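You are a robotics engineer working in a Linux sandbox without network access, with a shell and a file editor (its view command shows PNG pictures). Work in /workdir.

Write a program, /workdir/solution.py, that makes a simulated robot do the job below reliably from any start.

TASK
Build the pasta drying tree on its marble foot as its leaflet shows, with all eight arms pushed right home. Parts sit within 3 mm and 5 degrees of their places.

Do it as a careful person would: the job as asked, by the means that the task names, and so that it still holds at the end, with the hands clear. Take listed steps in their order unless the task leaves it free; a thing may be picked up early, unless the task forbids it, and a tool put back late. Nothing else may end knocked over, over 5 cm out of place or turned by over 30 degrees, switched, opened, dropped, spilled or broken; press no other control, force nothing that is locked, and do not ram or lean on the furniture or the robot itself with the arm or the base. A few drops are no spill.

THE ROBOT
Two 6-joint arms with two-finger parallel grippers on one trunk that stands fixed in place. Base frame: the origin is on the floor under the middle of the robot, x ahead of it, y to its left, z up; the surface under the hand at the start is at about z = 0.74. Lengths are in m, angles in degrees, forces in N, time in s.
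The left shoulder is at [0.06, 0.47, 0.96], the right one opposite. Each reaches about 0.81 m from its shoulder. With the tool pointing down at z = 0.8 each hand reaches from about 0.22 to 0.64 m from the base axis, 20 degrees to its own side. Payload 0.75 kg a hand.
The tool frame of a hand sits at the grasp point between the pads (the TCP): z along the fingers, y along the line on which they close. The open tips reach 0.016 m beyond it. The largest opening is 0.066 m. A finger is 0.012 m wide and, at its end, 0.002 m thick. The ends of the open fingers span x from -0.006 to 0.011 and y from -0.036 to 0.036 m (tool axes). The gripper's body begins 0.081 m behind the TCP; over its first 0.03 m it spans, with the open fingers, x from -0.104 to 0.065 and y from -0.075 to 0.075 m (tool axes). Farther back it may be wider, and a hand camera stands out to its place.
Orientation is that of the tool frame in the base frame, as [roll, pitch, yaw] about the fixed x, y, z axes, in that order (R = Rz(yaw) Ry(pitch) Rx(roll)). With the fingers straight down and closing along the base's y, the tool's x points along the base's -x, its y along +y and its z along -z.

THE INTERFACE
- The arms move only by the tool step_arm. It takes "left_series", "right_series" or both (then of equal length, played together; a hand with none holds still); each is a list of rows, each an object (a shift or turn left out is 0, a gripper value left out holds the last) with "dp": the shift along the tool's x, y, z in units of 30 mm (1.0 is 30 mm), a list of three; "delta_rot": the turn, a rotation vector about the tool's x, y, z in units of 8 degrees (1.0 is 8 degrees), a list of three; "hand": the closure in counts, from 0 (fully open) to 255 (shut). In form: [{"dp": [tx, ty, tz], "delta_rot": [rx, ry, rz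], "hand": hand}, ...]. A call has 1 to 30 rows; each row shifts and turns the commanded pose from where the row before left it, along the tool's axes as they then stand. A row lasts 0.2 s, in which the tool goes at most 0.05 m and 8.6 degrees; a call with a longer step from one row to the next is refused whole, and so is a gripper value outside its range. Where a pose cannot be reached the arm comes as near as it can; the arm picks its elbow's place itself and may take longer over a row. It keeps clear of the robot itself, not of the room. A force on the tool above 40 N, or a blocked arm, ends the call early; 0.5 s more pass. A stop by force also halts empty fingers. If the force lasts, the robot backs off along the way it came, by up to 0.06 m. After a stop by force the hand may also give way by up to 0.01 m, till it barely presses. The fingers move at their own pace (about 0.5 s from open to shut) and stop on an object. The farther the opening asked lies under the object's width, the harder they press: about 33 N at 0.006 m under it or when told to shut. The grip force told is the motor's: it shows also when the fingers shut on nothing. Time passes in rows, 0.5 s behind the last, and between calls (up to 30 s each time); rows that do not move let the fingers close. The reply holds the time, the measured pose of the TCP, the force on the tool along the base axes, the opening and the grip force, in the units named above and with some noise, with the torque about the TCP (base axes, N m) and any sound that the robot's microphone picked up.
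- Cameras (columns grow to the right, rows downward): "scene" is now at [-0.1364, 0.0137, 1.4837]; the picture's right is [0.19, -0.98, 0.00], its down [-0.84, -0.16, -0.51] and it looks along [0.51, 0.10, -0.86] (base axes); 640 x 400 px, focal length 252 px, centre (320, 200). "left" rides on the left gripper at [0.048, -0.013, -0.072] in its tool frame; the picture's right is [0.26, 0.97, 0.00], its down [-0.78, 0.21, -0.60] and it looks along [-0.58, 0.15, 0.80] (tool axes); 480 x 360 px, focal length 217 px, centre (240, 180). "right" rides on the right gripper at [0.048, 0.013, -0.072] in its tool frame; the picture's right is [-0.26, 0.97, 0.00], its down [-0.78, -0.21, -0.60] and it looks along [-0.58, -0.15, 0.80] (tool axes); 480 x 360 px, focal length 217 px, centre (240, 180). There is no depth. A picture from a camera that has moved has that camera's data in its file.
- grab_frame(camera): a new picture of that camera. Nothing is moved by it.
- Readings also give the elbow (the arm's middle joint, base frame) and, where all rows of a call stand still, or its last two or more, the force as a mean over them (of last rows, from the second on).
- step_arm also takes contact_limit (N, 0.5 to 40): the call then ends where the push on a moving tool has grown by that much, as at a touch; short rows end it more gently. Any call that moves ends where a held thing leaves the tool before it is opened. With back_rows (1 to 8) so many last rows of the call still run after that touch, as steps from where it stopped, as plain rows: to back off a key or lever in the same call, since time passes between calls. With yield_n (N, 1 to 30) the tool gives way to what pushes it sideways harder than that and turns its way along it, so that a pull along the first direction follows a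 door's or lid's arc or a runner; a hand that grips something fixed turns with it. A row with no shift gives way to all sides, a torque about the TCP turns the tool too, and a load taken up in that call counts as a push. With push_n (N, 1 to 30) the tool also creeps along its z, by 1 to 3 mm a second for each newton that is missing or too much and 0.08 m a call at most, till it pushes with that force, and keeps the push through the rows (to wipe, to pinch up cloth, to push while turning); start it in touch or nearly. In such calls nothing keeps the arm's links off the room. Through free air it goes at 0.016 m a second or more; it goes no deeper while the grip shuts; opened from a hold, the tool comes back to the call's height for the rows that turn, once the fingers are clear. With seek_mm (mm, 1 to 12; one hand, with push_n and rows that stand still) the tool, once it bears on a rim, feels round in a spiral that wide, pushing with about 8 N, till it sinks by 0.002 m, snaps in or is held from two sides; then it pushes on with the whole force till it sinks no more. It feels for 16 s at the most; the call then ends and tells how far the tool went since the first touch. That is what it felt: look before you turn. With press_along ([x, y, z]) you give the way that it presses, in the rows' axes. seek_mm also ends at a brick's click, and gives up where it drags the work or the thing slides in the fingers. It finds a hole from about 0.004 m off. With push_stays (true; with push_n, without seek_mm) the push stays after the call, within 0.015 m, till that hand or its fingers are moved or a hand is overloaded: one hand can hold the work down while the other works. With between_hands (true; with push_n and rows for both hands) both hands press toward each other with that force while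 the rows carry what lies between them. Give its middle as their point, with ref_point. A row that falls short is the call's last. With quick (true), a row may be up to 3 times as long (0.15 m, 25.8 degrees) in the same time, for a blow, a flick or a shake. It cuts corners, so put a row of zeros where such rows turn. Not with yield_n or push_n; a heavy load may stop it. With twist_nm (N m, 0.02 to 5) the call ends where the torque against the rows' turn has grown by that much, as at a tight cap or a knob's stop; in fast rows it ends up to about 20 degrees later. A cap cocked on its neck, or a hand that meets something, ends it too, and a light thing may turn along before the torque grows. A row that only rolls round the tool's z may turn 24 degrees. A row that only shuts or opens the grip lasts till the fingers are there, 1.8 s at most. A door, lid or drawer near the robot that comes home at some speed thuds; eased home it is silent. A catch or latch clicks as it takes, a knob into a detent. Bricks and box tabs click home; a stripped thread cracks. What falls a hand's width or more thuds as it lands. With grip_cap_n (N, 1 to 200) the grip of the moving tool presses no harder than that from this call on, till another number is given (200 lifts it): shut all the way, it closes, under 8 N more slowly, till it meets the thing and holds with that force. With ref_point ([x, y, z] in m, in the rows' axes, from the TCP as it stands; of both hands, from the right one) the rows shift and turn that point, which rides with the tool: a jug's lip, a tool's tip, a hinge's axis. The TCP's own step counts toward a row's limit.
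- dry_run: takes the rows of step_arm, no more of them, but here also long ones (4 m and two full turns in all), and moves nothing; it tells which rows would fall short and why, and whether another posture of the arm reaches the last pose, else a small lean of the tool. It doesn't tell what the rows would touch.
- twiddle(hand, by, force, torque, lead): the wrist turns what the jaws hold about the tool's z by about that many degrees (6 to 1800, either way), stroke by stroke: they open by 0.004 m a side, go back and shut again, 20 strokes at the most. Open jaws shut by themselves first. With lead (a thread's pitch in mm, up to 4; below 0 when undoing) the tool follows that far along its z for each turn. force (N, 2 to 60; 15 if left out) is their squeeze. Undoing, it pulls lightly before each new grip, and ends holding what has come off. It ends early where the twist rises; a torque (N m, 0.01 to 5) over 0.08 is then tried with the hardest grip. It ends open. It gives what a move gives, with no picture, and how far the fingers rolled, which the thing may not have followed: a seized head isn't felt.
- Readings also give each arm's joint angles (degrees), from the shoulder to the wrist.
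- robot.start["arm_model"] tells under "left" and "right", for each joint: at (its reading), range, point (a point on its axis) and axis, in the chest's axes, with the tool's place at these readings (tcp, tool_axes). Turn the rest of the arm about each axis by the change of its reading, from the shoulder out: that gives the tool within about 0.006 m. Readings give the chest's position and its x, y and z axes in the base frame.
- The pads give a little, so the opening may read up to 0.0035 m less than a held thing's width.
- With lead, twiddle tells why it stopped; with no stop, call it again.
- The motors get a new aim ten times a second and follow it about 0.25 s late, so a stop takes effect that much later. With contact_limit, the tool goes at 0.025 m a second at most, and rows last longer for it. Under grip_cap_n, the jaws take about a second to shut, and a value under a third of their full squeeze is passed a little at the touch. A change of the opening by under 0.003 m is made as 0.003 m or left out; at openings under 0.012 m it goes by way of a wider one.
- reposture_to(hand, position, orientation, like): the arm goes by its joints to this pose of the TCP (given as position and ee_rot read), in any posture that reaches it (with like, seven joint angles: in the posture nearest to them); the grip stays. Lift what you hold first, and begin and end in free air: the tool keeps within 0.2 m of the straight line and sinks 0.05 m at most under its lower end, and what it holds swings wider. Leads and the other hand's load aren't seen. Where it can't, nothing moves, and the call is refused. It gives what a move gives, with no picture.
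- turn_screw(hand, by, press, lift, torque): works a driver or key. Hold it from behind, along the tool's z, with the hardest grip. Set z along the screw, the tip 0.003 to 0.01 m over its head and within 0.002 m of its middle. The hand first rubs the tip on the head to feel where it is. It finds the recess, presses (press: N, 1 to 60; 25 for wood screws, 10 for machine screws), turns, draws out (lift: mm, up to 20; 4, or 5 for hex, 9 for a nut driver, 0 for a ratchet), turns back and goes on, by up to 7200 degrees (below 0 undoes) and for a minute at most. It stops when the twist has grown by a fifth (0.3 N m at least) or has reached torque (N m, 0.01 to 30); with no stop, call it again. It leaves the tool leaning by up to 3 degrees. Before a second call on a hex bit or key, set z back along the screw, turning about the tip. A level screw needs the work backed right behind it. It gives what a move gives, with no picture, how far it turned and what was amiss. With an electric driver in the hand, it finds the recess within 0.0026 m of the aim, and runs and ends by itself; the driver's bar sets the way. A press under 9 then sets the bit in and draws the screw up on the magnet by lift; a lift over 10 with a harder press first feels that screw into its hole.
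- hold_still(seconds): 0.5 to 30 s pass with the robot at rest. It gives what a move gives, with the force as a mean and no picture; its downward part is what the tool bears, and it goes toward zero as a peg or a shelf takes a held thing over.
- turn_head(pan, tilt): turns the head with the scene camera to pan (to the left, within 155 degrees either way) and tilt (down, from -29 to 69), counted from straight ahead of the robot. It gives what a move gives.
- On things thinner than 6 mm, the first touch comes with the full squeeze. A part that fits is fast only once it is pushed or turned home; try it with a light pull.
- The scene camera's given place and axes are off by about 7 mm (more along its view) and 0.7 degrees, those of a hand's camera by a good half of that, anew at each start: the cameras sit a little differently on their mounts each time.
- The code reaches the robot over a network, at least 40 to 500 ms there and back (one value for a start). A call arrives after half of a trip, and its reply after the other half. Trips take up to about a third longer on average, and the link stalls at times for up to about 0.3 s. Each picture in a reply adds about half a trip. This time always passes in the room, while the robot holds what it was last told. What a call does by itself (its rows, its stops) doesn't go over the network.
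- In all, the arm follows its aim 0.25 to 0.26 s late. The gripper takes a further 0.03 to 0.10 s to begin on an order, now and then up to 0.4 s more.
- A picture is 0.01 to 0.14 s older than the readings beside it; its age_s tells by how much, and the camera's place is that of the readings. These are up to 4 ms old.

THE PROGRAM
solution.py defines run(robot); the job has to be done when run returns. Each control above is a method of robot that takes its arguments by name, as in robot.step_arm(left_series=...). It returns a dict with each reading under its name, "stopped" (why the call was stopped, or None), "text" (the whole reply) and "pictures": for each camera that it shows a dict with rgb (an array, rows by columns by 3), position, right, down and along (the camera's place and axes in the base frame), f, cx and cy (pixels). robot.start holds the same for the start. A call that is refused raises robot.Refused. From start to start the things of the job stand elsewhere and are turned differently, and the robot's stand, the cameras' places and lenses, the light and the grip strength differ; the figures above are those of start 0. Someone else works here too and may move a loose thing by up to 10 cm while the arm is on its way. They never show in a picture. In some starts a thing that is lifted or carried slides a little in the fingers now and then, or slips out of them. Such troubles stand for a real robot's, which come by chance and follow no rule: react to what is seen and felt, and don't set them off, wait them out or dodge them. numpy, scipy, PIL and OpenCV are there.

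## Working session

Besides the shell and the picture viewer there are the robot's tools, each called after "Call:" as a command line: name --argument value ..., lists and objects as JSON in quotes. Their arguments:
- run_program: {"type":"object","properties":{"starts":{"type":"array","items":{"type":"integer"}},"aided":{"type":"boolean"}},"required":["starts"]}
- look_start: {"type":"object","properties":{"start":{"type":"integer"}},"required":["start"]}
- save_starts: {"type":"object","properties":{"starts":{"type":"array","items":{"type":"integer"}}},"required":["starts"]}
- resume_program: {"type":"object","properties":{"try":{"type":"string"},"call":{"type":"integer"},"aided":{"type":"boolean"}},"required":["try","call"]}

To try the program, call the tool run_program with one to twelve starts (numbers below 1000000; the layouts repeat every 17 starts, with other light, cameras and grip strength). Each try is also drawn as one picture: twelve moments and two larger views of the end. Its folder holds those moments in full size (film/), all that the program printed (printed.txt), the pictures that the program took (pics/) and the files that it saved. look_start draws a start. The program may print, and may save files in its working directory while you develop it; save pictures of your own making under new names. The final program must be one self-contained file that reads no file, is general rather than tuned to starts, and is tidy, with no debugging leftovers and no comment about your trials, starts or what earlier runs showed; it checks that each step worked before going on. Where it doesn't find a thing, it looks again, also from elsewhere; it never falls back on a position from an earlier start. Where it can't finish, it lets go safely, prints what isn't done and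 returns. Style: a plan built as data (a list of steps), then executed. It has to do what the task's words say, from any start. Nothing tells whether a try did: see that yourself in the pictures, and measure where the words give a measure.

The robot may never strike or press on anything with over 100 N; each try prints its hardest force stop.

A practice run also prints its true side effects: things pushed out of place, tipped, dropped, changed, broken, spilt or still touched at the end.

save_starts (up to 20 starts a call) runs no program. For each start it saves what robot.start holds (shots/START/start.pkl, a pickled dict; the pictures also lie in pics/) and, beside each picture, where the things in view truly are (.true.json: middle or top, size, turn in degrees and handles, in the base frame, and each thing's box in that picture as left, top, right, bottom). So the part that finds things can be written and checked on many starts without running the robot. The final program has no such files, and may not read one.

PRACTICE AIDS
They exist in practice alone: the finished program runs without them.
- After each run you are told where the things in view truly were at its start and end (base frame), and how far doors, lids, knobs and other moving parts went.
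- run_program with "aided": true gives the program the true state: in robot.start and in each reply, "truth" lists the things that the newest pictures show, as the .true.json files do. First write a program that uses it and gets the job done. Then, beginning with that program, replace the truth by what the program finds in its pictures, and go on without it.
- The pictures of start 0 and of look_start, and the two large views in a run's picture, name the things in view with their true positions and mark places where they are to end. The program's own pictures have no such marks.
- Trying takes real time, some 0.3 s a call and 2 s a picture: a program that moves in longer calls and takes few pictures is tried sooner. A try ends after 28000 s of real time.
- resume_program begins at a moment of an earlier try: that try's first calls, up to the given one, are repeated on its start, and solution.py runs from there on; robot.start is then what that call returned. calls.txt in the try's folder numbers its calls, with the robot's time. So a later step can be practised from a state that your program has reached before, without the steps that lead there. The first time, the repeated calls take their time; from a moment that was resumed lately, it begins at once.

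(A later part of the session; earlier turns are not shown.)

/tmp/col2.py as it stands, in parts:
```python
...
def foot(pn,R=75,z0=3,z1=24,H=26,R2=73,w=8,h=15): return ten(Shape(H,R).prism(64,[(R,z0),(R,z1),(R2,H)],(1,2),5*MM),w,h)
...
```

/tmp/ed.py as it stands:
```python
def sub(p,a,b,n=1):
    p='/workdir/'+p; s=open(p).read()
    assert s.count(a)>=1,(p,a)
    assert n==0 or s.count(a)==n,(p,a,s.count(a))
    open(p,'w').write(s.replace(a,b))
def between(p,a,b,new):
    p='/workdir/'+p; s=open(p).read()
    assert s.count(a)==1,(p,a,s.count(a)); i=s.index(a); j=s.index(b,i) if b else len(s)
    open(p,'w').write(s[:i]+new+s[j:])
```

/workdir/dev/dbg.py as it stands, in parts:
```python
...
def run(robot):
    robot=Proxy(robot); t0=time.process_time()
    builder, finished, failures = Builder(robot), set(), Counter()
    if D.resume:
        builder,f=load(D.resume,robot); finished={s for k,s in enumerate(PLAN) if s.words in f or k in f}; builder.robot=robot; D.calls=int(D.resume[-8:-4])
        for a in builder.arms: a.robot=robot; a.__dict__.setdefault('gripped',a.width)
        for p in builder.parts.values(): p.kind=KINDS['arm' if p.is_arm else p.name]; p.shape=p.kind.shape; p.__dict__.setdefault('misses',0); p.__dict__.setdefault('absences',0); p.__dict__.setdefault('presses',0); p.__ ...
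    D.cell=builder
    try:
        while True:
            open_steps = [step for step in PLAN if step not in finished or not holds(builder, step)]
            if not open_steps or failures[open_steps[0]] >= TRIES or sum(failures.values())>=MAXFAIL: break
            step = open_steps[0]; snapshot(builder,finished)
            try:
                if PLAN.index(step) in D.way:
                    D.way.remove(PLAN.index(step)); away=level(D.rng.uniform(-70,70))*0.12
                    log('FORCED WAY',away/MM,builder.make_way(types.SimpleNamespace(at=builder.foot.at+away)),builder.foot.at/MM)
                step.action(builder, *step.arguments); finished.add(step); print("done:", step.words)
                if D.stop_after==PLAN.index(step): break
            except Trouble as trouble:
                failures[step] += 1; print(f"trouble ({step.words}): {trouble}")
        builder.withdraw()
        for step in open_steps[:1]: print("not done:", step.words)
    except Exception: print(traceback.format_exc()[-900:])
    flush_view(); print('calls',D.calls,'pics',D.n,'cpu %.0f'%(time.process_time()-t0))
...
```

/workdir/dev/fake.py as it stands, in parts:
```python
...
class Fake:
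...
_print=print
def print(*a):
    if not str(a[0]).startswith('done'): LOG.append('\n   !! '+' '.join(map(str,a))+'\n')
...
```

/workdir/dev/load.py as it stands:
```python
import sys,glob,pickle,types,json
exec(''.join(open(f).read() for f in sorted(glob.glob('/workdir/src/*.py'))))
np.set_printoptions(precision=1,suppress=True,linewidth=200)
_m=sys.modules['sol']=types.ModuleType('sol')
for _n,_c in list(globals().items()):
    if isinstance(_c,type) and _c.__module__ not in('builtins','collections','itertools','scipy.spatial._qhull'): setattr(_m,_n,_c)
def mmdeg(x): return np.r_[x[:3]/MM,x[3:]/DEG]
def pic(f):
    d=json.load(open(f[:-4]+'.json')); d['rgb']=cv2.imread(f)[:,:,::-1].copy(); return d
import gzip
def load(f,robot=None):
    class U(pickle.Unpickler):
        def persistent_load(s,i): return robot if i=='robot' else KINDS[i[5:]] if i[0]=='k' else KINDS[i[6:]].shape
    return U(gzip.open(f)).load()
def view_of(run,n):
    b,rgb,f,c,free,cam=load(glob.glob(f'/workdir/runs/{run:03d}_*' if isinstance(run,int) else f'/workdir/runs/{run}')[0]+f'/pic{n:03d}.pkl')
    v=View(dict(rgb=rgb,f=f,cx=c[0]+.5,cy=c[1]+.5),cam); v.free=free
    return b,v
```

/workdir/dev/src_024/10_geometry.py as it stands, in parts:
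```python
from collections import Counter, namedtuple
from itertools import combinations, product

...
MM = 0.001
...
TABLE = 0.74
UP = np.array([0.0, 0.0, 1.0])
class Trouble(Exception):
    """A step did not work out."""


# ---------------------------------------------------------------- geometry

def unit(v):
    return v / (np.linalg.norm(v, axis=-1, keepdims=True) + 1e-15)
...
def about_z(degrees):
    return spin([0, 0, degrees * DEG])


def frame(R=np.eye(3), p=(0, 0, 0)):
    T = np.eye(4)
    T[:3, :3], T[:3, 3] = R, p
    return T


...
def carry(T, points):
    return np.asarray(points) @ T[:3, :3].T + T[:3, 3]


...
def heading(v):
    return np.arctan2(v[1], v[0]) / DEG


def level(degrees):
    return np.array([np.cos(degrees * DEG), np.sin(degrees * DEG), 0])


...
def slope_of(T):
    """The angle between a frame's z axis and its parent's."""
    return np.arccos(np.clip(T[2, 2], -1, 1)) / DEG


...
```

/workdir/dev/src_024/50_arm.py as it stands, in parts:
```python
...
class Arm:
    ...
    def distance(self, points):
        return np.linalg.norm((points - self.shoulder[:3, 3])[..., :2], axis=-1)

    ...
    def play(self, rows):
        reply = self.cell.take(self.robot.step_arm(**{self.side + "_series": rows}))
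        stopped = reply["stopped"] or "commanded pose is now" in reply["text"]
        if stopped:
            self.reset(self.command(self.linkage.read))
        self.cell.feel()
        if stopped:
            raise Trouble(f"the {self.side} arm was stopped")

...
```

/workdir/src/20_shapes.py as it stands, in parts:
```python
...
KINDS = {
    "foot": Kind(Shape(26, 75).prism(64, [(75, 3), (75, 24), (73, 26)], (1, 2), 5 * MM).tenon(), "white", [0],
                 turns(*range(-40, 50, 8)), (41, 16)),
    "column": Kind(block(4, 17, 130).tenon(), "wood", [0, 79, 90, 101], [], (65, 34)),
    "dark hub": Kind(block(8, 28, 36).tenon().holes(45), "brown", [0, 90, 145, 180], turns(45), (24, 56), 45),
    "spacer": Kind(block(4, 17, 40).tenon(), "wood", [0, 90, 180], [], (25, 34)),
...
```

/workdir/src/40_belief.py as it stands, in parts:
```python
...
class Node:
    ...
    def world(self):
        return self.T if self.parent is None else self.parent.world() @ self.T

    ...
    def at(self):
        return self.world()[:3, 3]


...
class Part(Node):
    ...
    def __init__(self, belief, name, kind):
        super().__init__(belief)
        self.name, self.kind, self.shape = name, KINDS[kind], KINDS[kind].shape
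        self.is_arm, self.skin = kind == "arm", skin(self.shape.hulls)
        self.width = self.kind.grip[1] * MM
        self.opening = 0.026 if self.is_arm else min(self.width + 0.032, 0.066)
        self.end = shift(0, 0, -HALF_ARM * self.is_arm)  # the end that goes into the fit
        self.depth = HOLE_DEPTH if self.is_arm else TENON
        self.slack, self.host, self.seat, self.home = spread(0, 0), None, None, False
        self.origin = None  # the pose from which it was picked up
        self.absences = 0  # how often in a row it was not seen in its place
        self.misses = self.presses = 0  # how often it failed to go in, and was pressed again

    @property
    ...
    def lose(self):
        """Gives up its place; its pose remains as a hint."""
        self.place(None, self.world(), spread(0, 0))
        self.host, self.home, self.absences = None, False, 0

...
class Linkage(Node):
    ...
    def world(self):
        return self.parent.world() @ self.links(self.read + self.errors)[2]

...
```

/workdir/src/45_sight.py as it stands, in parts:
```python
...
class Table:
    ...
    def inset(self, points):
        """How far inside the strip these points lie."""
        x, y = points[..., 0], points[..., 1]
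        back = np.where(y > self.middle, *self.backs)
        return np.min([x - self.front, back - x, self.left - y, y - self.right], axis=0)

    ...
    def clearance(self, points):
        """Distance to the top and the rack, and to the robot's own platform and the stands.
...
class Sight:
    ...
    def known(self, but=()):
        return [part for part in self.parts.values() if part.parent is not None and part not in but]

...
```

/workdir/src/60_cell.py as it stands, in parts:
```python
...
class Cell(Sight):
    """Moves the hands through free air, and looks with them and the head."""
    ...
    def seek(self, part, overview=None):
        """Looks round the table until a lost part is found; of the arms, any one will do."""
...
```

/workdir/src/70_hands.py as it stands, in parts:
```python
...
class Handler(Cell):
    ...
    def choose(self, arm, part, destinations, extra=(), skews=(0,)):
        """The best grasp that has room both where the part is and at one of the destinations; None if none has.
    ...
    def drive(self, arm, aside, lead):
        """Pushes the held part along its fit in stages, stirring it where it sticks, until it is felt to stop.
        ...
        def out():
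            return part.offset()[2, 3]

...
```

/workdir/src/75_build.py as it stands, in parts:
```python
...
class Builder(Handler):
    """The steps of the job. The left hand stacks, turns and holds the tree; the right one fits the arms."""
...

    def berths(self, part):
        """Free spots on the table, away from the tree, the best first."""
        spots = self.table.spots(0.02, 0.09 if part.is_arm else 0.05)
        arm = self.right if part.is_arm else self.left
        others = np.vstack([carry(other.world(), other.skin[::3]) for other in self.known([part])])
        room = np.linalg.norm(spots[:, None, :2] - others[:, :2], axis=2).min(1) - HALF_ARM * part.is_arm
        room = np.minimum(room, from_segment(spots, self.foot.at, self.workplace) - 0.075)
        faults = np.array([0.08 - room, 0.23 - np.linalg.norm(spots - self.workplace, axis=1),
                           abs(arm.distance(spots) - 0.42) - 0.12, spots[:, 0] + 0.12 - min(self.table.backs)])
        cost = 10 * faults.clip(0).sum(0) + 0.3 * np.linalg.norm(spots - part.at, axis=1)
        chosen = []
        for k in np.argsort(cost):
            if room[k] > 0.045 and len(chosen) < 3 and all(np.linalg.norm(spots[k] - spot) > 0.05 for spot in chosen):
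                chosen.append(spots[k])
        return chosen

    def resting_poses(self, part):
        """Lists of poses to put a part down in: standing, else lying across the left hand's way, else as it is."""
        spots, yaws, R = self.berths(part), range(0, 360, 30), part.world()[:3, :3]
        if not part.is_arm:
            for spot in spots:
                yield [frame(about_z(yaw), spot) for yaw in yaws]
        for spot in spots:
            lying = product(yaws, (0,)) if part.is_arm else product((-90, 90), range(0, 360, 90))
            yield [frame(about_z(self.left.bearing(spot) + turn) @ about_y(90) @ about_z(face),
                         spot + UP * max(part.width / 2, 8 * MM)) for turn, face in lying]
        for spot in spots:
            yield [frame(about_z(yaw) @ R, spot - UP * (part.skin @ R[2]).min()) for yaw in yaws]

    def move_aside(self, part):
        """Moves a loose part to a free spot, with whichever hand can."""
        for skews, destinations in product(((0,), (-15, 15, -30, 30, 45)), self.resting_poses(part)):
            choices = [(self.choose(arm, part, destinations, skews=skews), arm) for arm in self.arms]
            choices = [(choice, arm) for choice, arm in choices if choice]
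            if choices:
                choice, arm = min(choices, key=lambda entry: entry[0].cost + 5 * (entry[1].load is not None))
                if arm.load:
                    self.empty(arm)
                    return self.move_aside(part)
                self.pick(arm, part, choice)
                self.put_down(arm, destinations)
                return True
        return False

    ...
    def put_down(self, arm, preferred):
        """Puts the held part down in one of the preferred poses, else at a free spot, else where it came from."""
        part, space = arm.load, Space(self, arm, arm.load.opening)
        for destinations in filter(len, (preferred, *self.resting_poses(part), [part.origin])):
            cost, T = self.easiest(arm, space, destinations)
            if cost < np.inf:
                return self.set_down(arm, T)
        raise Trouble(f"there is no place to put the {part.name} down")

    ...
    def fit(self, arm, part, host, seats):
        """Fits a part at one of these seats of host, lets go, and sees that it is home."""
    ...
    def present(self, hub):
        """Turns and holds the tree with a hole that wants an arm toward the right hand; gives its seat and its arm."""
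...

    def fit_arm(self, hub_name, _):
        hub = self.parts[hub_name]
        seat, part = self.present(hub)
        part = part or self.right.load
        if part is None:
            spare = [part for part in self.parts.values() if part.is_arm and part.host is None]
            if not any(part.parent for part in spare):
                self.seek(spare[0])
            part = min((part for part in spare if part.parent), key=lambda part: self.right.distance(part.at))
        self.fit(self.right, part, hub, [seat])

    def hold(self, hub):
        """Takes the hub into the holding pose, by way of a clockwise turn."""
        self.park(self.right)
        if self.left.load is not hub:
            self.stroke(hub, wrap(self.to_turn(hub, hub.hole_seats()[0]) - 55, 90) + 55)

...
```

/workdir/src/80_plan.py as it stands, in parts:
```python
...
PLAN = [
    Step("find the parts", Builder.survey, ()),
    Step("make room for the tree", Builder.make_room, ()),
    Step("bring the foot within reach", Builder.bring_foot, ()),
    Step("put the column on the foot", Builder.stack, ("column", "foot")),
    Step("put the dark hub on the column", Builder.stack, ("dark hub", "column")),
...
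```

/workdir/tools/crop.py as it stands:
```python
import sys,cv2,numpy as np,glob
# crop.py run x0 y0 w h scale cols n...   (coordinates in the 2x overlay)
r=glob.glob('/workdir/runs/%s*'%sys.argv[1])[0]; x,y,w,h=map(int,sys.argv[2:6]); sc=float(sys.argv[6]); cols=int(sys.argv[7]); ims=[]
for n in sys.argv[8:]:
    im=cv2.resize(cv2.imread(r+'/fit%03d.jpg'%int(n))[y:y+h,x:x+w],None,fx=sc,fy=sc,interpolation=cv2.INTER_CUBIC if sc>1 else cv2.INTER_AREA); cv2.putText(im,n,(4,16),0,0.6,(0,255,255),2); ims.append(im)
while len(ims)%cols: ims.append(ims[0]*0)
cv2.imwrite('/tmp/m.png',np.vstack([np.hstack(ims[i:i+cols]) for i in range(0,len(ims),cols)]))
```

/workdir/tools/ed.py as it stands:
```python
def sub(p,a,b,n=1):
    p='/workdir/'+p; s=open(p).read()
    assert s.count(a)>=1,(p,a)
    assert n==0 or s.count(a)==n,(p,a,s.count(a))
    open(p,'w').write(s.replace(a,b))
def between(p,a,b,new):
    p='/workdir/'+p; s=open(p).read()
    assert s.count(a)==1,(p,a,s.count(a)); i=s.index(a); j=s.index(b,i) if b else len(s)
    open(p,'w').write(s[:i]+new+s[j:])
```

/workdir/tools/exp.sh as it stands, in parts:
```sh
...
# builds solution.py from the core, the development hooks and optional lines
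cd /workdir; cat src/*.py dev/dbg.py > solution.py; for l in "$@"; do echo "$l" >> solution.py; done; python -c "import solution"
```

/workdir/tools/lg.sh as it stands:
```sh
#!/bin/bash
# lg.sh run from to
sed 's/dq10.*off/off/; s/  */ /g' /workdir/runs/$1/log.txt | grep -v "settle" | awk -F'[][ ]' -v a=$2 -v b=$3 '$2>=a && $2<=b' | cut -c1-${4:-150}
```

```bash
cd /workdir; tools/lg.sh 037_start200 196 312 210 | grep -v "ident.*NO" | awk -F'[][ ]' '($2<262 && $2>205) || $2>286' | grep -v "track arm [0-9] OK.*xx" | cut -c1-210 | head -90; python tools/crop.py 037_start200 0 0 960 720 0.55 3 80 81 82 83 84 85 88 89 90
```

```text
[209 533s] pic 62 left
[209 533s] track dark hub OK 0.93/200 0.93/200 [0. 0.1 0. 0.1 0. 0. ]
[210 533s] pic 63 right
[210 533s] track arm 7 OK 0.95/59 0.95/59 [ 1.2 1.2 -0.7 0.9 -1. 0.4]
[210 533s] track foot OK 1.00/21 [ 2.2 1. 2. 0.2 -0.3 -0.1]
[210 533s] track column OK 0.73/131 0.73/131 [ 0.3 -0.2 -0.2 0.2 0.2 -0.1]
[210 533s] track dark hub OK 0.74/34 0.74/34 [ 1. 0.2 1.6 -0.1 0.3 0.1]
[212 539s] pic 64 left
[212 539s] track arm 7 OK 0.80/50 0.82/50 [ 1.2 -0.3 -0.5 -0.3 0.5 -0.1]
[215 544s] pic 65 right
[215 544s] track arm 7 OK 0.97/77 0.92/78 [ 0.1 -0.2 0. 0.1 -0.2 -0.2]
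[215 544s] track foot OK 0.94/33 [ 0.1 -0.5 -0.4 -0.1 0. -0. ]
[215 544s] track column OK 0.87/116 [ 0. -0.1 -0.1 -0. 0. 0.3]
[215 544s] track dark hub OK 0.88/33 [-0.2 0. 0.5 -0.1 -0.1 -0. ]
[217 548s] push right [-2.6 -1.3 -1.4 -0.2 0.1 0.1] F [-12.3 -16.4 -0.8] other [ 2.6 2.6 -0.4] off [ 0.5 -0.9 22.5]
[218 553s] rock right [-2. -1.2 -0.8 -0.1 -0. -0. ] F [-10.2 -16.2 -1.8] other [-1.6 -1.4 0.2] off [ 0.1 -0.5 19.8]
[220 556s] ## trouble (push arm 1 of 4 home in the dark hub): the arm 7 does not go into its fit
[222 558s] pic 66 left
[222 558s] track dark hub OK 0.88/200 0.88/200 [ 0. 0.1 0. 0.1 -0. -0. ]
[223 558s] pic 67 right
[223 558s] track arm 7 OK 0.93/57 0.95/58 [ 0. 0.1 -0.2 0.2 -0.2 0. ]
[223 558s] track foot OK 1.00/21 [-0.2 -0.1 -0.3 -0. 0. -0.1]
[223 558s] track column OK 0.69/157 0.69/157 [ 0.1 -0. -0.1 0. 0. 0.3]
[223 558s] track dark hub OK 0.97/38 [ 0.4 -0. 0.6 -0. 0.1 -0.1]
[225 563s] pic 68 left
[225 563s] track arm 7 OK 0.82/45 0.84/45 [ 0.3 -0.2 0.7 0. 0. -0. ]
[228 568s] pic 69 right
[228 568s] track arm 7 OK 0.96/78 0.96/78 [ 0.1 -0. -0.1 0.2 -0.2 -0.1]
[228 568s] track foot OK 0.91/33 [ 0.2 0.1 0.2 0. -0. -0. ]
[228 568s] track column OK 0.83/115 [ 0. -0. -0.1 -0. 0. 0.1]
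[228 568s] track dark hub OK 0.87/31 [-0.2 0.1 0.5 -0.1 -0.1 0.1]
[233 578s] push right [-0.3 -0.1 -0.1 0.1 0.1 0. ] F [ -9.7 -14.1 -1.8] other [0.3 0.1 0.3] off [ 0.2 0. 16.5]
[234 580s] push right [-0.4 -0.4 -0.1 0. 0. -0. ] F [ -9.4 -13.4 -1.8] other [-0.1 -0. 0. ] off [ 0.2 0.2 10.8]
[235 582s] push right [-0.8 -0.2 -0.4 -0. 0.2 -0.1] F [-11.9 -17.6 -1.1] other [2. 2. 0.1] off [ 0.3 -0.6 -0.2]
[236 582s] pic 70 right
[236 582s] track arm 7 OK 0.96/68 0.96/69 [ 0.1 0.1 0.2 0.2 -0.1 -0. ]
[236 582s] track dark hub OK 0.91/22 [-0.1 0. -0.1 0. -0.1 -0. ]
[236 582s] PRESSED arm 7 [-0. -0.4 -0.5 0.6 0.2 -0.2]
[240 589s] pic 71 right
[240 589s] track dark hub OK 0.90/134 [ 0.1 0.1 0.1 0.1 -0. -0.1]
[240 589s] track arm 7 OK 0.99/114 [-0.4 0.4 -0.1 0.5 0. -0.7]
[240 589s] PROUD arm 7 -0.0 [ 2.1 -0.5 -0. 0.6 2. -0.4] foot [446, 52, 760] y-2 t0 | column [448, 52, 839] y87 t1 | dark hub [449, 51, 926] y86 t1 | d21
[240 589s] ## done: push arm 1 of 4 home in the dark hub
[247 610s] pic 72 left
[247 610s] track dark hub OK 0.94/233 [ 0.7 3.1 -2.6 0.1 -1.1 1.4]
[247 610s] track column OK 1.00/28 [ 0.3 -1.1 -0. -0.3 -0.1 0.1]
[247 610s] truth foot [446, 52, 760] y-2 t0 | column [446, 52, 838] y87 t0 | dark hub [447, 52, 921] y87 t0 | d22
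[251 618s] GRASPED left dark hub () w 55.2 tilt 40 [ 3. -0. 1.2 -0. 0. 0. ] q [-60. 30. 81. 43. 51. -81.]
[254 638s] TURNED -93 -91.9 F [-9.3 6.4 -0.1] [441.2 49.4 740. ]
[255 640s] TURNED 2 2.3 F [-9.6 6.3 0.6] [441.2 49.4 740. ]
[256 640s] pic 73 left
[256 640s] track dark hub OK 0.95/190 0.95/190 [ 0.3 0.6 -0. 0.7 -0.2 0.5]
[258 648s] pic 74 right
[258 648s] track arm 3 OK 0.99/150 [-0.1 -1. -0.7 -0.3 0. 0. ]
[260 651s] pic 75 right
[260 651s] track arm 3 OK 1.00/138 [-0.3 -0.2 -0.4 0. 0. 0. ]
[287 701s] GRASPED right arm 5 (0,) w 8.4 tilt 35 [ 1.1 0. -0. -0. 0.3 0. ] q [ 21. 33. 110. 66. 34. -112.]
[291 712s] pic 80 left
[291 712s] track dark hub OK 0.95/189 0.95/189 [ 0. 0. -0. 0. -0. 0.]
[292 712s] pic 81 right
[292 712s] track arm 5 NO 0.57/54 0.64/55 [345.3 -40.9 996.1]
[292 712s] track arm 5 OK 0.57/54 0.89/47 [ 0.5 0.7 4.9 -1.9 2.4 3.5]
[292 712s] track foot NO 0.60/40 0.62/40 [442.2 50.6 740. ]
[292 712s] track column OK 0.76/201 0.76/201 [ 1.6 3.1 2.1 0.6 -0.1 0.4]
[292 712s] track dark hub NO 0.46/84 0.46/84 [443.5 50. 896.5]
[294 718s] pic 82 left
[294 718s] track arm 5 OK 0.84/43 0.74/42 [-0.5 -0.2 5.6 1.4 -1.3 0.5]
[297 723s] pic 83 right
[297 723s] track arm 5 OK 0.93/60 0.92/61 [-0.1 0.2 -0. -0.1 0.1 0.3]
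[297 723s] track foot OK 0.63/41 0.71/42 [-4.2 -3.8 -1.6 -0.3 0.1 -0.6]
[297 723s] track column OK 0.75/143 0.75/143 [ 0.1 -0.2 -0.2 0.1 0.1 0.1]
[297 723s] track dark hub OK 0.90/20 [-0.1 0.2 -0.1 -0. 0. 0. ]
[299 727s] push right [-0.5 0.9 0.1 -0.2 -0.2 0.1] F [ -7.6 -14.1 -0.4] other [0. 0. 0.] off [-0.1 -0.8 15.8]
[300 729s] push right [-1.7 -1. -0.3 -0.1 0.1 -0. ] F [-11.5 -16.4 -1.2] other [ 2.8 2.6 -0. ] off [-0.1 -0.9 15.7]
[301 734s] rock right [-2.1 -0. -1.8 -0.3 0.5 0.2] F [ -5. -6.9 -10. ] other [0.2 0.1 0.1] off [ 0.8 -2. 15.6]
[302 734s] pic 84 right
[302 734s] track arm 5 OK 0.89/63 0.90/63 [-0. -0. 0.6 1.4 -0.3 -0.4]
[302 734s] track dark hub OK 0.86/28 [-0.1 0.1 -0.1 0. -0. -0.1]
[303 737s] push right [-3.4 -1.2 -4.3 -0.6 0.5 -0. ] F [-14.9 -21.7 -0.1] other [1.2 1.2 0.2] off [ 3.7 -2.1 15. ]
[304 741s] rock right [-2.4 -1.4 -3.5 -0.6 0.3 -0.3] F [-13.6 -21.2 0.1] other [0.3 0.5 0.1] off [ 3.4 -1.7 14.9]
[305 744s] push right [ -6.6 -5.8 -17.2 -1.6 1.7 -0.9] F [-22. -29.7 -3.7] other [4.3 3.8 0.8] off [16.3 -4.2 12.6]
[306 748s] rock right [ -6.1 -5.5 -15.8 -1.3 1.7 -0.7] F [-18.7 -25.4 -1.8] other [ 0.2 0.8 -0. ] off [15. -3.6 12.8]
[307 748s] pic 85 right
[307 748s] track arm 5 OK 0.29/63 0.90/62 [-1.8 -1.9 11.4 3.9 -4.3 -0.2]
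[307 748s] track dark hub NO 0.76/17 0.76/17 [453. 59.9 897.4]
[309 753s] ## trouble (push arm 2 of 4 home in the dark hub): the arm 5 does not go into its fit
[311 755s] pic 86 left
[311 755s] track dark hub OK 0.95/189 0.96/190 [-0.2 -0.8 -0. -1.4 0.3 0. ]
[312 755s] pic 87 right
[312 755s] track arm 5 NO 0.25/59 0.58/38 [350.3 -39.7 970.4]
```

View /tmp/m.png

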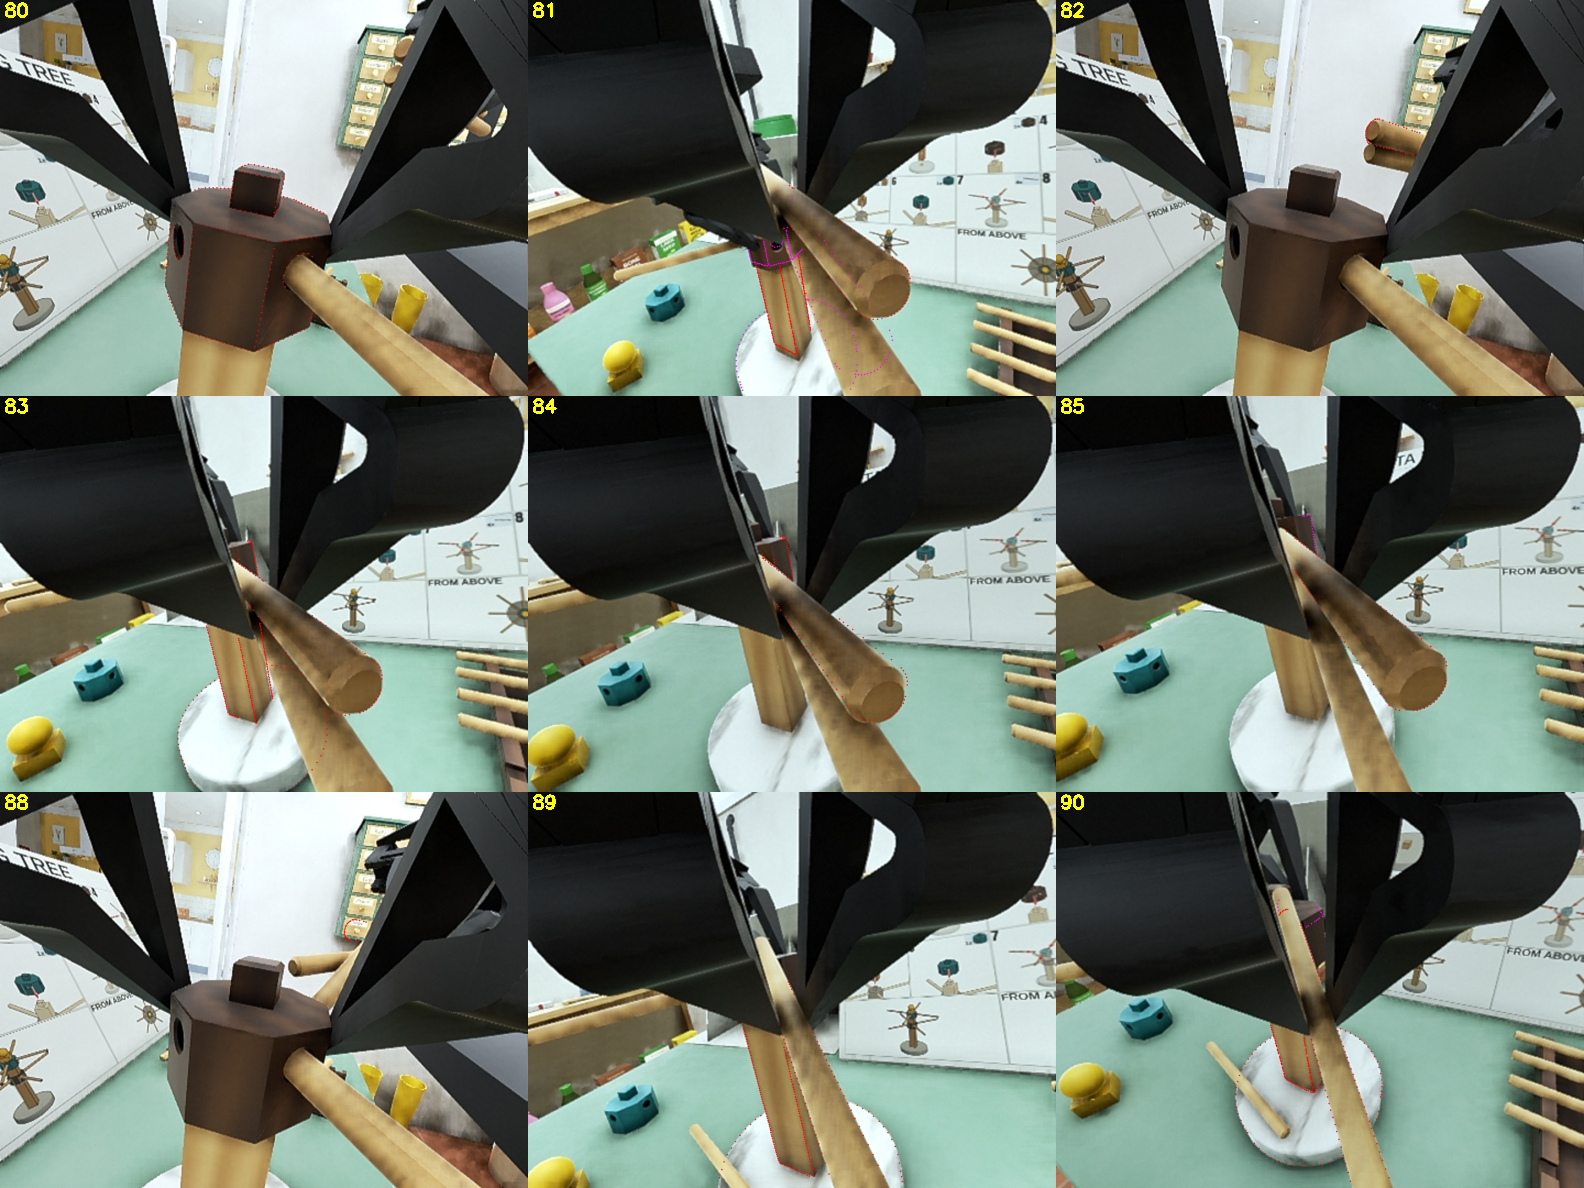

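```bash
cd /workdir; ls runs/037_start210/state*; cat > /tmp/t.py <<'EOF'
exec(open('/workdir/dev/load.py').read())
import time
b,_=load('/workdir/runs/037_start210/state0102.pkl')
p=b.parts['dark hub']; print(p.parent, p.at/MM, b.workplace/MM, np.array([b.table.front,*b.table.backs])/MM)
b,v=view_of('037_start210',30); p=b.parts['dark hub']
for n in range(26,34):
    b,v=view_of('037_start210',n); p=b.parts['dark hub']
    print(n,p.parent is not None,p.at/MM,slope_of(p.world()),p.askew)
    if p.parent is not None and p.at[1]<0: break
print([s/MM for s in b.berths(p)])
for a in b.arms:
    c=b.choose(a,p,[p.world()]); print(a.side,c and c.cost)
    c=b.choose(a,p,[p.world()],skews=(-15,15,-30,30,45)); print(a.side,c and c.cost)
EOF
python /tmp/t.py; tools/lg.sh 037_start210 88 103 200
```

```text
runs/037_start210/state0000.pkl
runs/037_start210/state0019.pkl
runs/037_start210/state0036.pkl
runs/037_start210/state0040.pkl
runs/037_start210/state0055.pkl
runs/037_start210/state0082.pkl
runs/037_start210/state0092.pkl
runs/037_start210/state0097.pkl
runs/037_start210/state0102.pkl
runs/037_start210/state0107.pkl
runs/037_start210/state0112.pkl
runs/037_start210/state0117.pkl
runs/037_start210/state0122.pkl
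runs/037_start210/state0127.pkl
runs/037_start210/state0132.pkl
None [567.3 -97.5 740. ] [386.   17.2 740. ] [230. 610. 600.]
26 False [416.3   4.1 958.3] 1.0144933162671206 False
27 True [567.  -97.6 740. ] 0.004534447859449046 False
[array([350., 360., 740.]), array([470., 420., 740.]), array([410., 420., 740.])]
left None
left None
right 1.0000330140671647
right 12.580214357861863
[89 196s] GRASPED left dark hub (0,) w 55.4 tilt 35 [ 0.7 0. 0.2 0.1 0. -0.1] q [-44. 59. 57. -15. 32. 34.]
[91 202s] TEXT step_arm ['heard: thud']
[91 202s] DROPPED dark hub 9 [416.4 3.9 958.4]
[92 203s] ## trouble (put the dark hub on the column): the dark hub was let fall
[94 205s] pic 26 left
[94 205s] track arm 2 OK 0.67/165 0.67/165 [ 1.1 0.3 0.5 -0. -0.1 0.1]
[94 205s] track arm 3 OK 0.95/111 [ 0.3 0.1 0.1 0. -0.1 -0.1]
[94 205s] ident dark hub OK 0.81/285 [567. -97.6 740. ]
[97 219s] pic 27 right
[97 219s] track dark hub OK 0.95/235 [-1.6 1.3 -0.1 0. 0.2 -0.2]
[97 219s] ## trouble (put the dark hub on the column): the dark hub could not be taken as it lay
[100 238s] pic 28 right
[100 238s] track arm 2 OK 0.99/90 [-0.6 0.5 -1. 0.1 0.1 -0.1]
[100 238s] ident dark hub OK 0.87/236 [567.4 -97.3 740. ]
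[102 243s] pic 29 right
[102 243s] track dark hub OK 0.95/236 [-0.3 -0.6 0. -0.1 0.1 -0.1]
[102 243s] ## trouble (put the dark hub on the column): the dark hub could not be taken as it lay
```

```bash
cd /workdir; cat > /tmp/e.py <<'EOF'
import sys; sys.path.insert(0,'/workdir/tools')
from ed import *
B='src/75_build.py'
sub('src/10_geometry.py','from itertools import combinations, product','from itertools import combinations, product, zip_longest')
between(B,'''    def berths(self, part):''','''        others = np.vstack(''','''    def fitter(self, part):
        return self.right if part.is_arm else self.left

    def berths(self, part, arm):
        """Free spots on the table that this hand reaches, away from the tree and handy for fitting; the best first."""
        spots = self.table.spots(0.02, 0.09 if part.is_arm else 0.05)
        spots = spots[arm.distance(spots) < 0.66]
''')
sub(B,'''                           abs(arm.distance(spots) - 0.42) - 0.12, spots[:, 0] + 0.12 - min(self.table.backs)])''',
'''                           abs(self.fitter(part).distance(spots) - 0.42) - 0.12,
                           spots[:, 0] + 0.12 - min(self.table.backs)])''')
sub(B,'def resting_poses(self, part):','def resting_poses(self, part, arm):')
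sub(B,'self.berths(part), range','self.berths(part, arm), range')
sub(B,'*self.resting_poses(part), [part.origin]','*self.resting_poses(part, arm), [part.origin]')
between(B,'''        for skews, destinations in product(((0,)''','''                if arm.load:
''','''        places = zip_longest(*(self.resting_poses(part, arm) for arm in self.arms), fillvalue=[])
        for skews, lists in product(((0,), (-15, 15, -30, 30, 45)), places):
            options = [(choice.cost + 5 * (arm.load is not None) + 3 * (arm is not self.fitter(part)), choice, arm, poses)
                       for arm, poses in zip(self.arms, lists) if (choice := self.choose(arm, part, poses, skews=skews))]
            if options:
                _, choice, arm, destinations = min(options, key=lambda option: option[0])
''')
between(B,'''    def fit_arm(self, hub_name, _):''','''    def hold(''','''    def next_arm(self):
        """The spare arm to fit next. One that has fallen may lie on the others, so it is sought and taken first."""
        spare = [part for part in self.parts.values() if part.is_arm and part.host is None]
        lost = [part for part in spare if part.parent is None]
        if lost == spare or not all(part.sought for part in lost):
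            for part in lost:
                part.sought = True
            self.seek(lost[0])
        return min((part for part in spare if part.parent),
                   key=lambda part: self.right.distance(part.at) - 10 * max(part.at[2] - TABLE - 0.025, 0))

    def fit_arm(self, hub_name, _):
        hub = self.parts[hub_name]
        seat, part = self.present(hub)
        self.fit(self.right, part or self.right.load or self.next_arm(), hub, [seat])

''')
sub('src/40_belief.py','''        self.absences = 0  # how often in a row it was not seen in its place
''','''        self.absences = 0  # how often in a row it was not seen in its place
        self.sought = False  # whether it has been looked for since it was lost
''')
sub('src/40_belief.py','self.host, self.home, self.absences = None, False, 0','self.host, self.home, self.sought, self.absences = None, False, False, 0')
EOF
python /tmp/e.py; python --version; grep -n "def press" -A26 src/70_hands.py | head -5; sed -n '/def move_aside/,/def empty/p' src/75_build.py
```

```text
Python 3.13.15
198:    def press(self, arm, aside=np.eye(4)):
199-        """Brings the held part home by feel and sees that it is there; else draws it out again."""
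200-        part = arm.load
201-        for lead, within in ((3 * MM, 2.5 * MM), (8 * MM, 5 * MM)):
202-            self.drive(arm, aside, lead)
    def move_aside(self, part):
        """Moves a loose part to a free spot, with whichever hand can."""
        places = zip_longest(*(self.resting_poses(part, arm) for arm in self.arms), fillvalue=[])
        for skews, lists in product(((0,), (-15, 15, -30, 30, 45)), places):
            options = [(choice.cost + 5 * (arm.load is not None) + 3 * (arm is not self.fitter(part)), choice, arm, poses)
                       for arm, poses in zip(self.arms, lists) if (choice := self.choose(arm, part, poses, skews=skews))]
            if options:
                _, choice, arm, destinations = min(options, key=lambda option: option[0])
                if arm.load:
                    self.empty(arm)
                    return self.move_aside(part)
                self.pick(arm, part, choice)
                self.put_down(arm, destinations)
                return True
        return False

    def empty(self, arm, but=None):
```

```bash
cd /workdir; cat > /tmp/e.py <<'EOF'
import sys; sys.path.insert(0,'/workdir/tools')
from ed import *
B='src/75_build.py'
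between(B,'''            options = [(choice.cost + 5''','''                if arm.load:
''','''            options = [(self.choose(arm, part, poses, skews=skews), arm, poses)
                       for arm, poses in zip(self.arms, lists) if poses]
            options = [(choice.cost + 5 * (arm.load is not None) + 3 * (arm is not self.fitter(part)), choice, arm, poses)
                       for choice, arm, poses in options if choice]
            if options:
                _, choice, arm, destinations = min(options, key=lambda option: option[0])
''')
sub(B,'def next_arm(self):','def next_arm(self, destination):')
between(B,'''        return min((part for part in spare if part.parent),''','''    def fit_arm''','''        spare = sorted((part for part in spare if part.parent),
                       key=lambda part: (not part.askew, self.right.distance(part.at)))
        return next((part for part in spare if self.choose(self.right, part, [destination])), spare[0])

''')
sub(B,'self.next_arm(), hub','self.next_arm(hub.world() @ seat), hub')
sub('src/10_geometry.py','''    """A step did not work out."""
''','''    """A step did not work out."""


class Stopped(Trouble):
    """An arm met too much force."""
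''')
sub('src/50_arm.py','raise Trouble(f"the {self.side} arm was stopped")','raise Stopped(f"the {self.side} arm was stopped")')
sub('src/70_hands.py','''            self.drive(arm, aside, lead)
''','''            try:
                self.drive(arm, aside, lead)
            except Stopped:
                break
''')
sub('dev/dbg.py',"p.__dict__.setdefault('origin',None)","p.__dict__.setdefault('origin',None); p.__dict__.setdefault('sought',False)")
EOF
python /tmp/e.py
cat > dev/fuzz.py <<'EOF'
# dry run with the next part displaced at random: does the step get done?
import sys,copy
LAY=list(map(int,sys.argv[3:])); N=int(sys.argv[1]); R=float(sys.argv[2]); sys.argv=sys.argv[:1]
exec(open('/workdir/dev/fake.py').read())
class Keep:
    def __deepcopy__(s,m): return s
for k in KINDS.values(): k.shape.__class__.__deepcopy__=lambda s,m:s
Cell.mislay=lambda s,p:LOG.append('MISLAY')
omw=Builder.make_way
Builder.make_way=lambda s,p:(LOG.append('WALK'),omw(s,p))[1]
rng=np.random.default_rng(5); tot=Counter()
for S in LAY:
    LOG=[]; b=Builder(Fake())
    for step in PLAN:
        if step.action is Builder.stack:
            for n in range(N):
                c=copy.deepcopy(b); p=c.parts[step.arguments[0]]
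                for _ in range(200):
                    at=p.at+level(rng.uniform(0,360))*rng.uniform(0.5,1)*R
                    others=np.vstack([carry(o.world(),o.skin) for o in c.known([p])]); others=others[others[:,2]<0.9]
                    if c.table.inset(at)>0.03 and np.linalg.norm(others[:,:2]-at[:2],axis=1).min()>p.shape.radius*1.2+0.005 and np.linalg.norm(at-c.foot.at)>0.1 and c.table.clearance((at+UP*0.02)[None])[0]>0.0199: break
                else: continue
                p.T=frame(about_z(rng.uniform(0,360)),at); LOG=[]; t=time.time(); ok=False; T0=p.T
                for k in range(5):
                    try: step.action(c,*step.arguments); ok=True; break
                    except Trouble as e:
                        LOG.append('!'+str(e)[-22:])
                        if 'MISLAY' in LOG: break
                tot['all']+=1; tot['fail']+=not ok; tot['retry']+=k>0
                if not ok or k>1 or 'WALK' in LOG: _print(S,'OK' if ok else 'FAIL',p.name,'%.0fs'%(time.time()-t),(at[:2]/MM).round(),'rel',((at-b.foot.at)[:2]/MM).round(),'yaw %.0f'%heading(T0[:3,0]),'back %.0f'%(min(c.table.backs)/MM),' | '.join(LOG)[:260],flush=True)
        LOG=[]; step.action(b,*step.arguments)
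_print(tot)
EOF
export OMP_NUM_THREADS=1 OPENBLAS_NUM_THREADS=1; (timeout 560 python dev/fuzz.py 6 0.1 0 1 2 3 4 5 6 7 8 > /tmp/a.txt 2>&1 &) ; timeout 560 python dev/fuzz.py 6 0.1 9 10 11 12 13 14 15 16 > /tmp/b.txt 2>&1; sleep 10; cat /tmp/a.txt /tmp/b.txt | cut -c1-380
```

```text
9 FAIL column 2s [ 435. -217.] rel [  18. -211.] yaw 147 back 680 r:column t35 s0.6 | !not be taken as it lay | r:column t35 s0.7 | !not be taken as it lay | r:column t35 s0.7 | !not be taken as it lay | r:column t35 s0.7 | !not be taken as it lay | r:column t35 s0.7 | !not be taken as it lay
9 FAIL column 2s [ 420. -225.] rel [   3. -220.] yaw -0 back 680 r:column t35 s0.7 | !not be taken as it lay | r:column t35 s0.7 | !not be taken as it lay | r:column t35 s0.7 | !not be taken as it lay | r:column t35 s0.7 | !not be taken as it lay | r:column t35 s0.7 | !not be taken as it lay
9 FAIL column 2s [ 444. -295.] rel [  26. -290.] yaw 141 back 680 r:column t35 s0.7 | !not be taken as it lay | r:column t35 s0.7 | !not be taken as it lay | r:column t35 s0.7 | !not be taken as it lay | r:column t35 s0.7 | !not be taken as it lay | r:column t35 s0.7 | !not be taken as it lay
9 FAIL column 2s [ 442. -211.] rel [  25. -205.] yaw 98 back 680 r:column t35 s0.6 | !not be taken as it lay | r:column t35 s0.7 | !not be taken as it lay | r:column t35 s0.7 | !not be taken as it lay | r:column t35 s0.7 | !not be taken as it lay | r:column t35 s0.7 | !not be taken as it lay
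9 FAIL column 2s [ 409. -277.] rel [  -9. -271.] yaw -115 back 680 r:column t35 s0.7 | !not be taken as it lay | r:column t35 s0.7 | !not be taken as it lay | r:column t35 s0.7 | !not be taken as it lay | r:column t35 s0.7 | !not be taken as it lay | r:column t35 s0.7 | !not be taken as it lay
9 FAIL column 2s [ 412. -285.] rel [  -6. -279.] yaw -38 back 680 r:column t35 s0.7 | !not be taken as it lay | r:column t35 s0.7 | !not be taken as it lay | r:column t35 s0.7 | !not be taken as it lay | r:column t35 s0.7 | !not be taken as it lay | r:column t35 s0.7 | !not be taken as it lay
Traceback (most recent call last):
  File "/workdir/dev/fuzz.py", line 31, in <module>
    LOG=[]; step.action(b,*step.arguments)
            ~~~~~~~~~~~^^^^^^^^^^^^^^^^^^^
  File "<string>", line 1919, in stack
  File "<string>", line 1896, in fit
  File "<string>", line 1826, in fetch
Trouble: the column could not be taken as it lay
```

```bash
cd /workdir; sleep 100; cat /tmp/a.txt | cut -c1-330; pkill -f fuzz.py; cat > /tmp/e.py <<'EOF'
import sys; sys.path.insert(0,'/workdir/tools')
from ed import *
B='src/75_build.py'
sub(B,'''        spots = spots[arm.distance(spots) < 0.66]
''','''        spots = spots[np.maximum(arm.distance(spots), self.fitter(part).distance(spots)) < 0.67]
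''')
sub(B,'+ 3 * (arm is not','+ 8 * (arm is not')
EOF
python /tmp/e.py
export OMP_NUM_THREADS=1 OPENBLAS_NUM_THREADS=1; (timeout 440 python dev/fuzz.py 6 0.1 0 1 2 3 4 5 6 7 8 > /tmp/a.txt 2>&1 &) ; timeout 440 python dev/fuzz.py 6 0.1 9 10 11 12 13 14 15 16 > /tmp/b.txt 2>&1; sleep 10; cat /tmp/a.txt /tmp/b.txt | cut -c1-380
```

```text
Counter({'all': 186, 'retry': 2, 'fail': 0})
```

```bash
cd /workdir; pgrep -fa "fuzz|fake" | head; cat /tmp/a.txt /tmp/b.txt | cut -c1-300; sed -i 's/^_print(tot)/    _print(S,dict(tot),flush=True)/' dev/fuzz.py; export OMP_NUM_THREADS=1 OPENBLAS_NUM_THREADS=1; (python dev/fuzz.py 8 0.1 0 1 2 3 4 5 6 7 8 > /tmp/a.txt 2>&1 &) ; (python dev/fuzz.py 8 0.1 9 10 11 12 13 14 15 16 > /tmp/b.txt 2>&1 &); sleep 300; cat /tmp/a.txt /tmp/b.txt | cut -c1-380
```

```text
Counter({'all': 222, 'retry': 6, 'fail': 0})
Counter({'all': 186, 'retry': 2, 'fail': 0})
0 {'all': 32, 'fail': 0, 'retry': 0}
1 {'all': 64, 'fail': 0, 'retry': 0}
2 {'all': 104, 'fail': 0, 'retry': 0}
3 {'all': 144, 'fail': 0, 'retry': 0}
4 {'all': 184, 'fail': 0, 'retry': 0}
5 {'all': 216, 'fail': 0, 'retry': 2}
6 {'all': 248, 'fail': 0, 'retry': 7}
7 {'all': 272, 'fail': 0, 'retry': 7}
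8 {'all': 296, 'fail': 0, 'retry': 7}
9 {'all': 32, 'fail': 0, 'retry': 1}
10 {'all': 72, 'fail': 0, 'retry': 1}
11 {'all': 112, 'fail': 0, 'retry': 1}
12 {'all': 128, 'fail': 0, 'retry': 1}
13 {'all': 152, 'fail': 0, 'retry': 1}
14 {'all': 184, 'fail': 0, 'retry': 1}
15 {'all': 216, 'fail': 0, 'retry': 1}
16 {'all': 248, 'fail': 0, 'retry': 1}
```

```bash
cd /workdir; sed -i 's/                else: continue/                else: _print(S,"skip",p.name,p.at\/MM); break/; s/at=p.at+level(rng.uniform(0,360))\*rng.uniform(0.5,1)\*R/at=np.r_[p.at[:2],TABLE]+level(rng.uniform(0,360))*rng.uniform(0.5,1)*R/' dev/fuzz.py; export OMP_NUM_THREADS=1 OPENBLAS_NUM_THREADS=1; (python dev/fuzz.py 6 0.25 0 1 2 3 4 5 6 7 8 > /tmp/a.txt 2>&1 &) ; (python dev/fuzz.py 6 0.25 9 10 11 12 13 14 15 16 > /tmp/b.txt 2>&1 &); sleep 560; cat /tmp/a.txt /tmp/b.txt | cut -c1-330
```

```text
0 {'all': 30, 'fail': 0, 'retry': 0}
1 OK spacer 5s [575.  34.] rel [154.  46.] yaw -30 back 645 WALK | !not be taken as it lay | l:spacer t35 s0.4 | !not be taken as it lay | l:spacer t35 s0.6
1 {'all': 60, 'fail': 0, 'retry': 4}
2 FAIL teal hub 27s [644. 127.] rel [206.  44.] yaw -79 back 675 WALK | !not be taken as it lay | WALK | !not be taken as it lay | WALK | !not be taken as it lay | WALK | !not be taken as it lay | WALK | !not be taken as it lay
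2 FAIL finial 10s [363. 199.] rel [-76. 118.] yaw 39 back 675 l:finial t45 s1.0 | !arm finds no clear way | l:finial t45 s1.0 | !arm finds no clear way | l:finial t45 s1.0 | !arm finds no clear way | l:finial t45 s1.0 | !arm finds no clear way | l:finial t45 s1.0 | !arm finds no clear way
2 {'all': 90, 'fail': 2, 'retry': 6}
3 {'all': 120, 'fail': 2, 'retry': 8}
4 {'all': 150, 'fail': 2, 'retry': 8}
5 FAIL spacer 110s [289. 105.] rel [-82.  78.] yaw -150 back 625 l:finial t15 s0.9 | !not be taken as it lay | l:teal hub t35 s0.8 | !not be taken as it lay | l:finial t25 s0.7 | !not be taken as it lay | l:finial t25 s0.7 | !not be taken as it lay | l:finial t25 s0.7 | !not be taken as it lay
5 OK teal hub 21s [496.  54.] rel [126.  27.] yaw -143 back 625 WALK | l:finial t15 s0.9 | !not be taken as it lay | l:teal hub t35 s0.5
5 OK teal hub 13s [530.  58.] rel [160.  30.] yaw -87 back 625 WALK | !not be taken as it lay | l:teal hub t45 s0.6
5 {'all': 180, 'fail': 3, 'retry': 12}
6 FAIL finial 14s [520.  99.] rel [134.  82.] yaw -107 back 595 l:finial t25 s0.2 | !arm finds no clear way | l:finial t25 s0.2 | !arm finds no clear way | l:finial t25 s0.2 | !arm finds no clear way | l:finial t25 s0.2 | !arm finds no clear way | l:finial t25 s0.2 | !arm finds no clear way
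6 {'all': 210, 'fail': 4, 'retry': 14}
7 OK teal hub 22s [491. -44.] rel [171.  15.] yaw -81 back 545 WALK | !not be taken as it lay | r:teal hub t25 s0.1 | !not be taken as it lay | l:teal hub t15 s0.0
7 {'all': 240, 'fail': 4, 'retry': 15}
8 OK spacer 11s [505. -23.] rel [135.  18.] yaw 27 back 600 WALK | l:finial t25 s0.5 | !not be taken as it lay | r:spacer t25 s0.2 | !not be taken as it lay | l:spacer t25 s0.1
8 {'all': 270, 'fail': 4, 'retry': 20}
9 OK teal hub 16s [560.  48.] rel [139.  60.] yaw 26 back 680 WALK | !not be taken as it lay | WALK | !not be taken as it lay | l:teal hub t55 s1.1 | !not be taken as it lay | l:teal hub t35 s0.6
9 {'all': 30, 'fail': 0, 'retry': 5}
10 FAIL column 1s [739.  90.] rel [244.  21.] yaw 46 back 770 WALK | MISLAY | !not be taken as it lay
10 FAIL spacer 7s [681. 141.] rel [180.  73.] yaw 15 back 770 WALK | !not be taken as it lay | WALK | !not be taken as it lay | WALK | !not be taken as it lay | WALK | !not be taken as it lay | l:spacer t55 sinf | !not be taken as it lay
10 FAIL finial 1s [693. 263.] rel [180. 192.] yaw 123 back 770 WALK | MISLAY | !not be taken as it lay
10 FAIL finial 1s [686. 296.] rel [173. 226.] yaw 92 back 770 WALK | MISLAY | !not be taken as it lay
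10 {'all': 60, 'fail': 4, 'retry': 12}
11 {'all': 90, 'fail': 4, 'retry': 19}
12 FAIL teal hub 2s [280.   4.] rel [-111.   36.] yaw -55 back 610 l:teal hub t25 s2.2 | !arm finds no clear way | !arm finds no clear way | !arm finds no clear way | !arm finds no clear way | !arm finds no clear way
12 {'all': 120, 'fail': 5, 'retry': 23}
13 {'all': 150, 'fail': 5, 'retry': 24}
14 {'all': 180, 'fail': 5, 'retry': 26}
15 {'all': 210, 'fail': 5, 'retry': 27}
16 OK spacer 27s [333. -45.] rel [-88. -53.] yaw -5 back 600 WALK | l:teal hub t25 s0.7 | l:finial t25 s0.6 | !not be taken as it lay | l:spacer t34 s0.5
16 {'all': 240, 'fail': 5, 'retry': 29}
```

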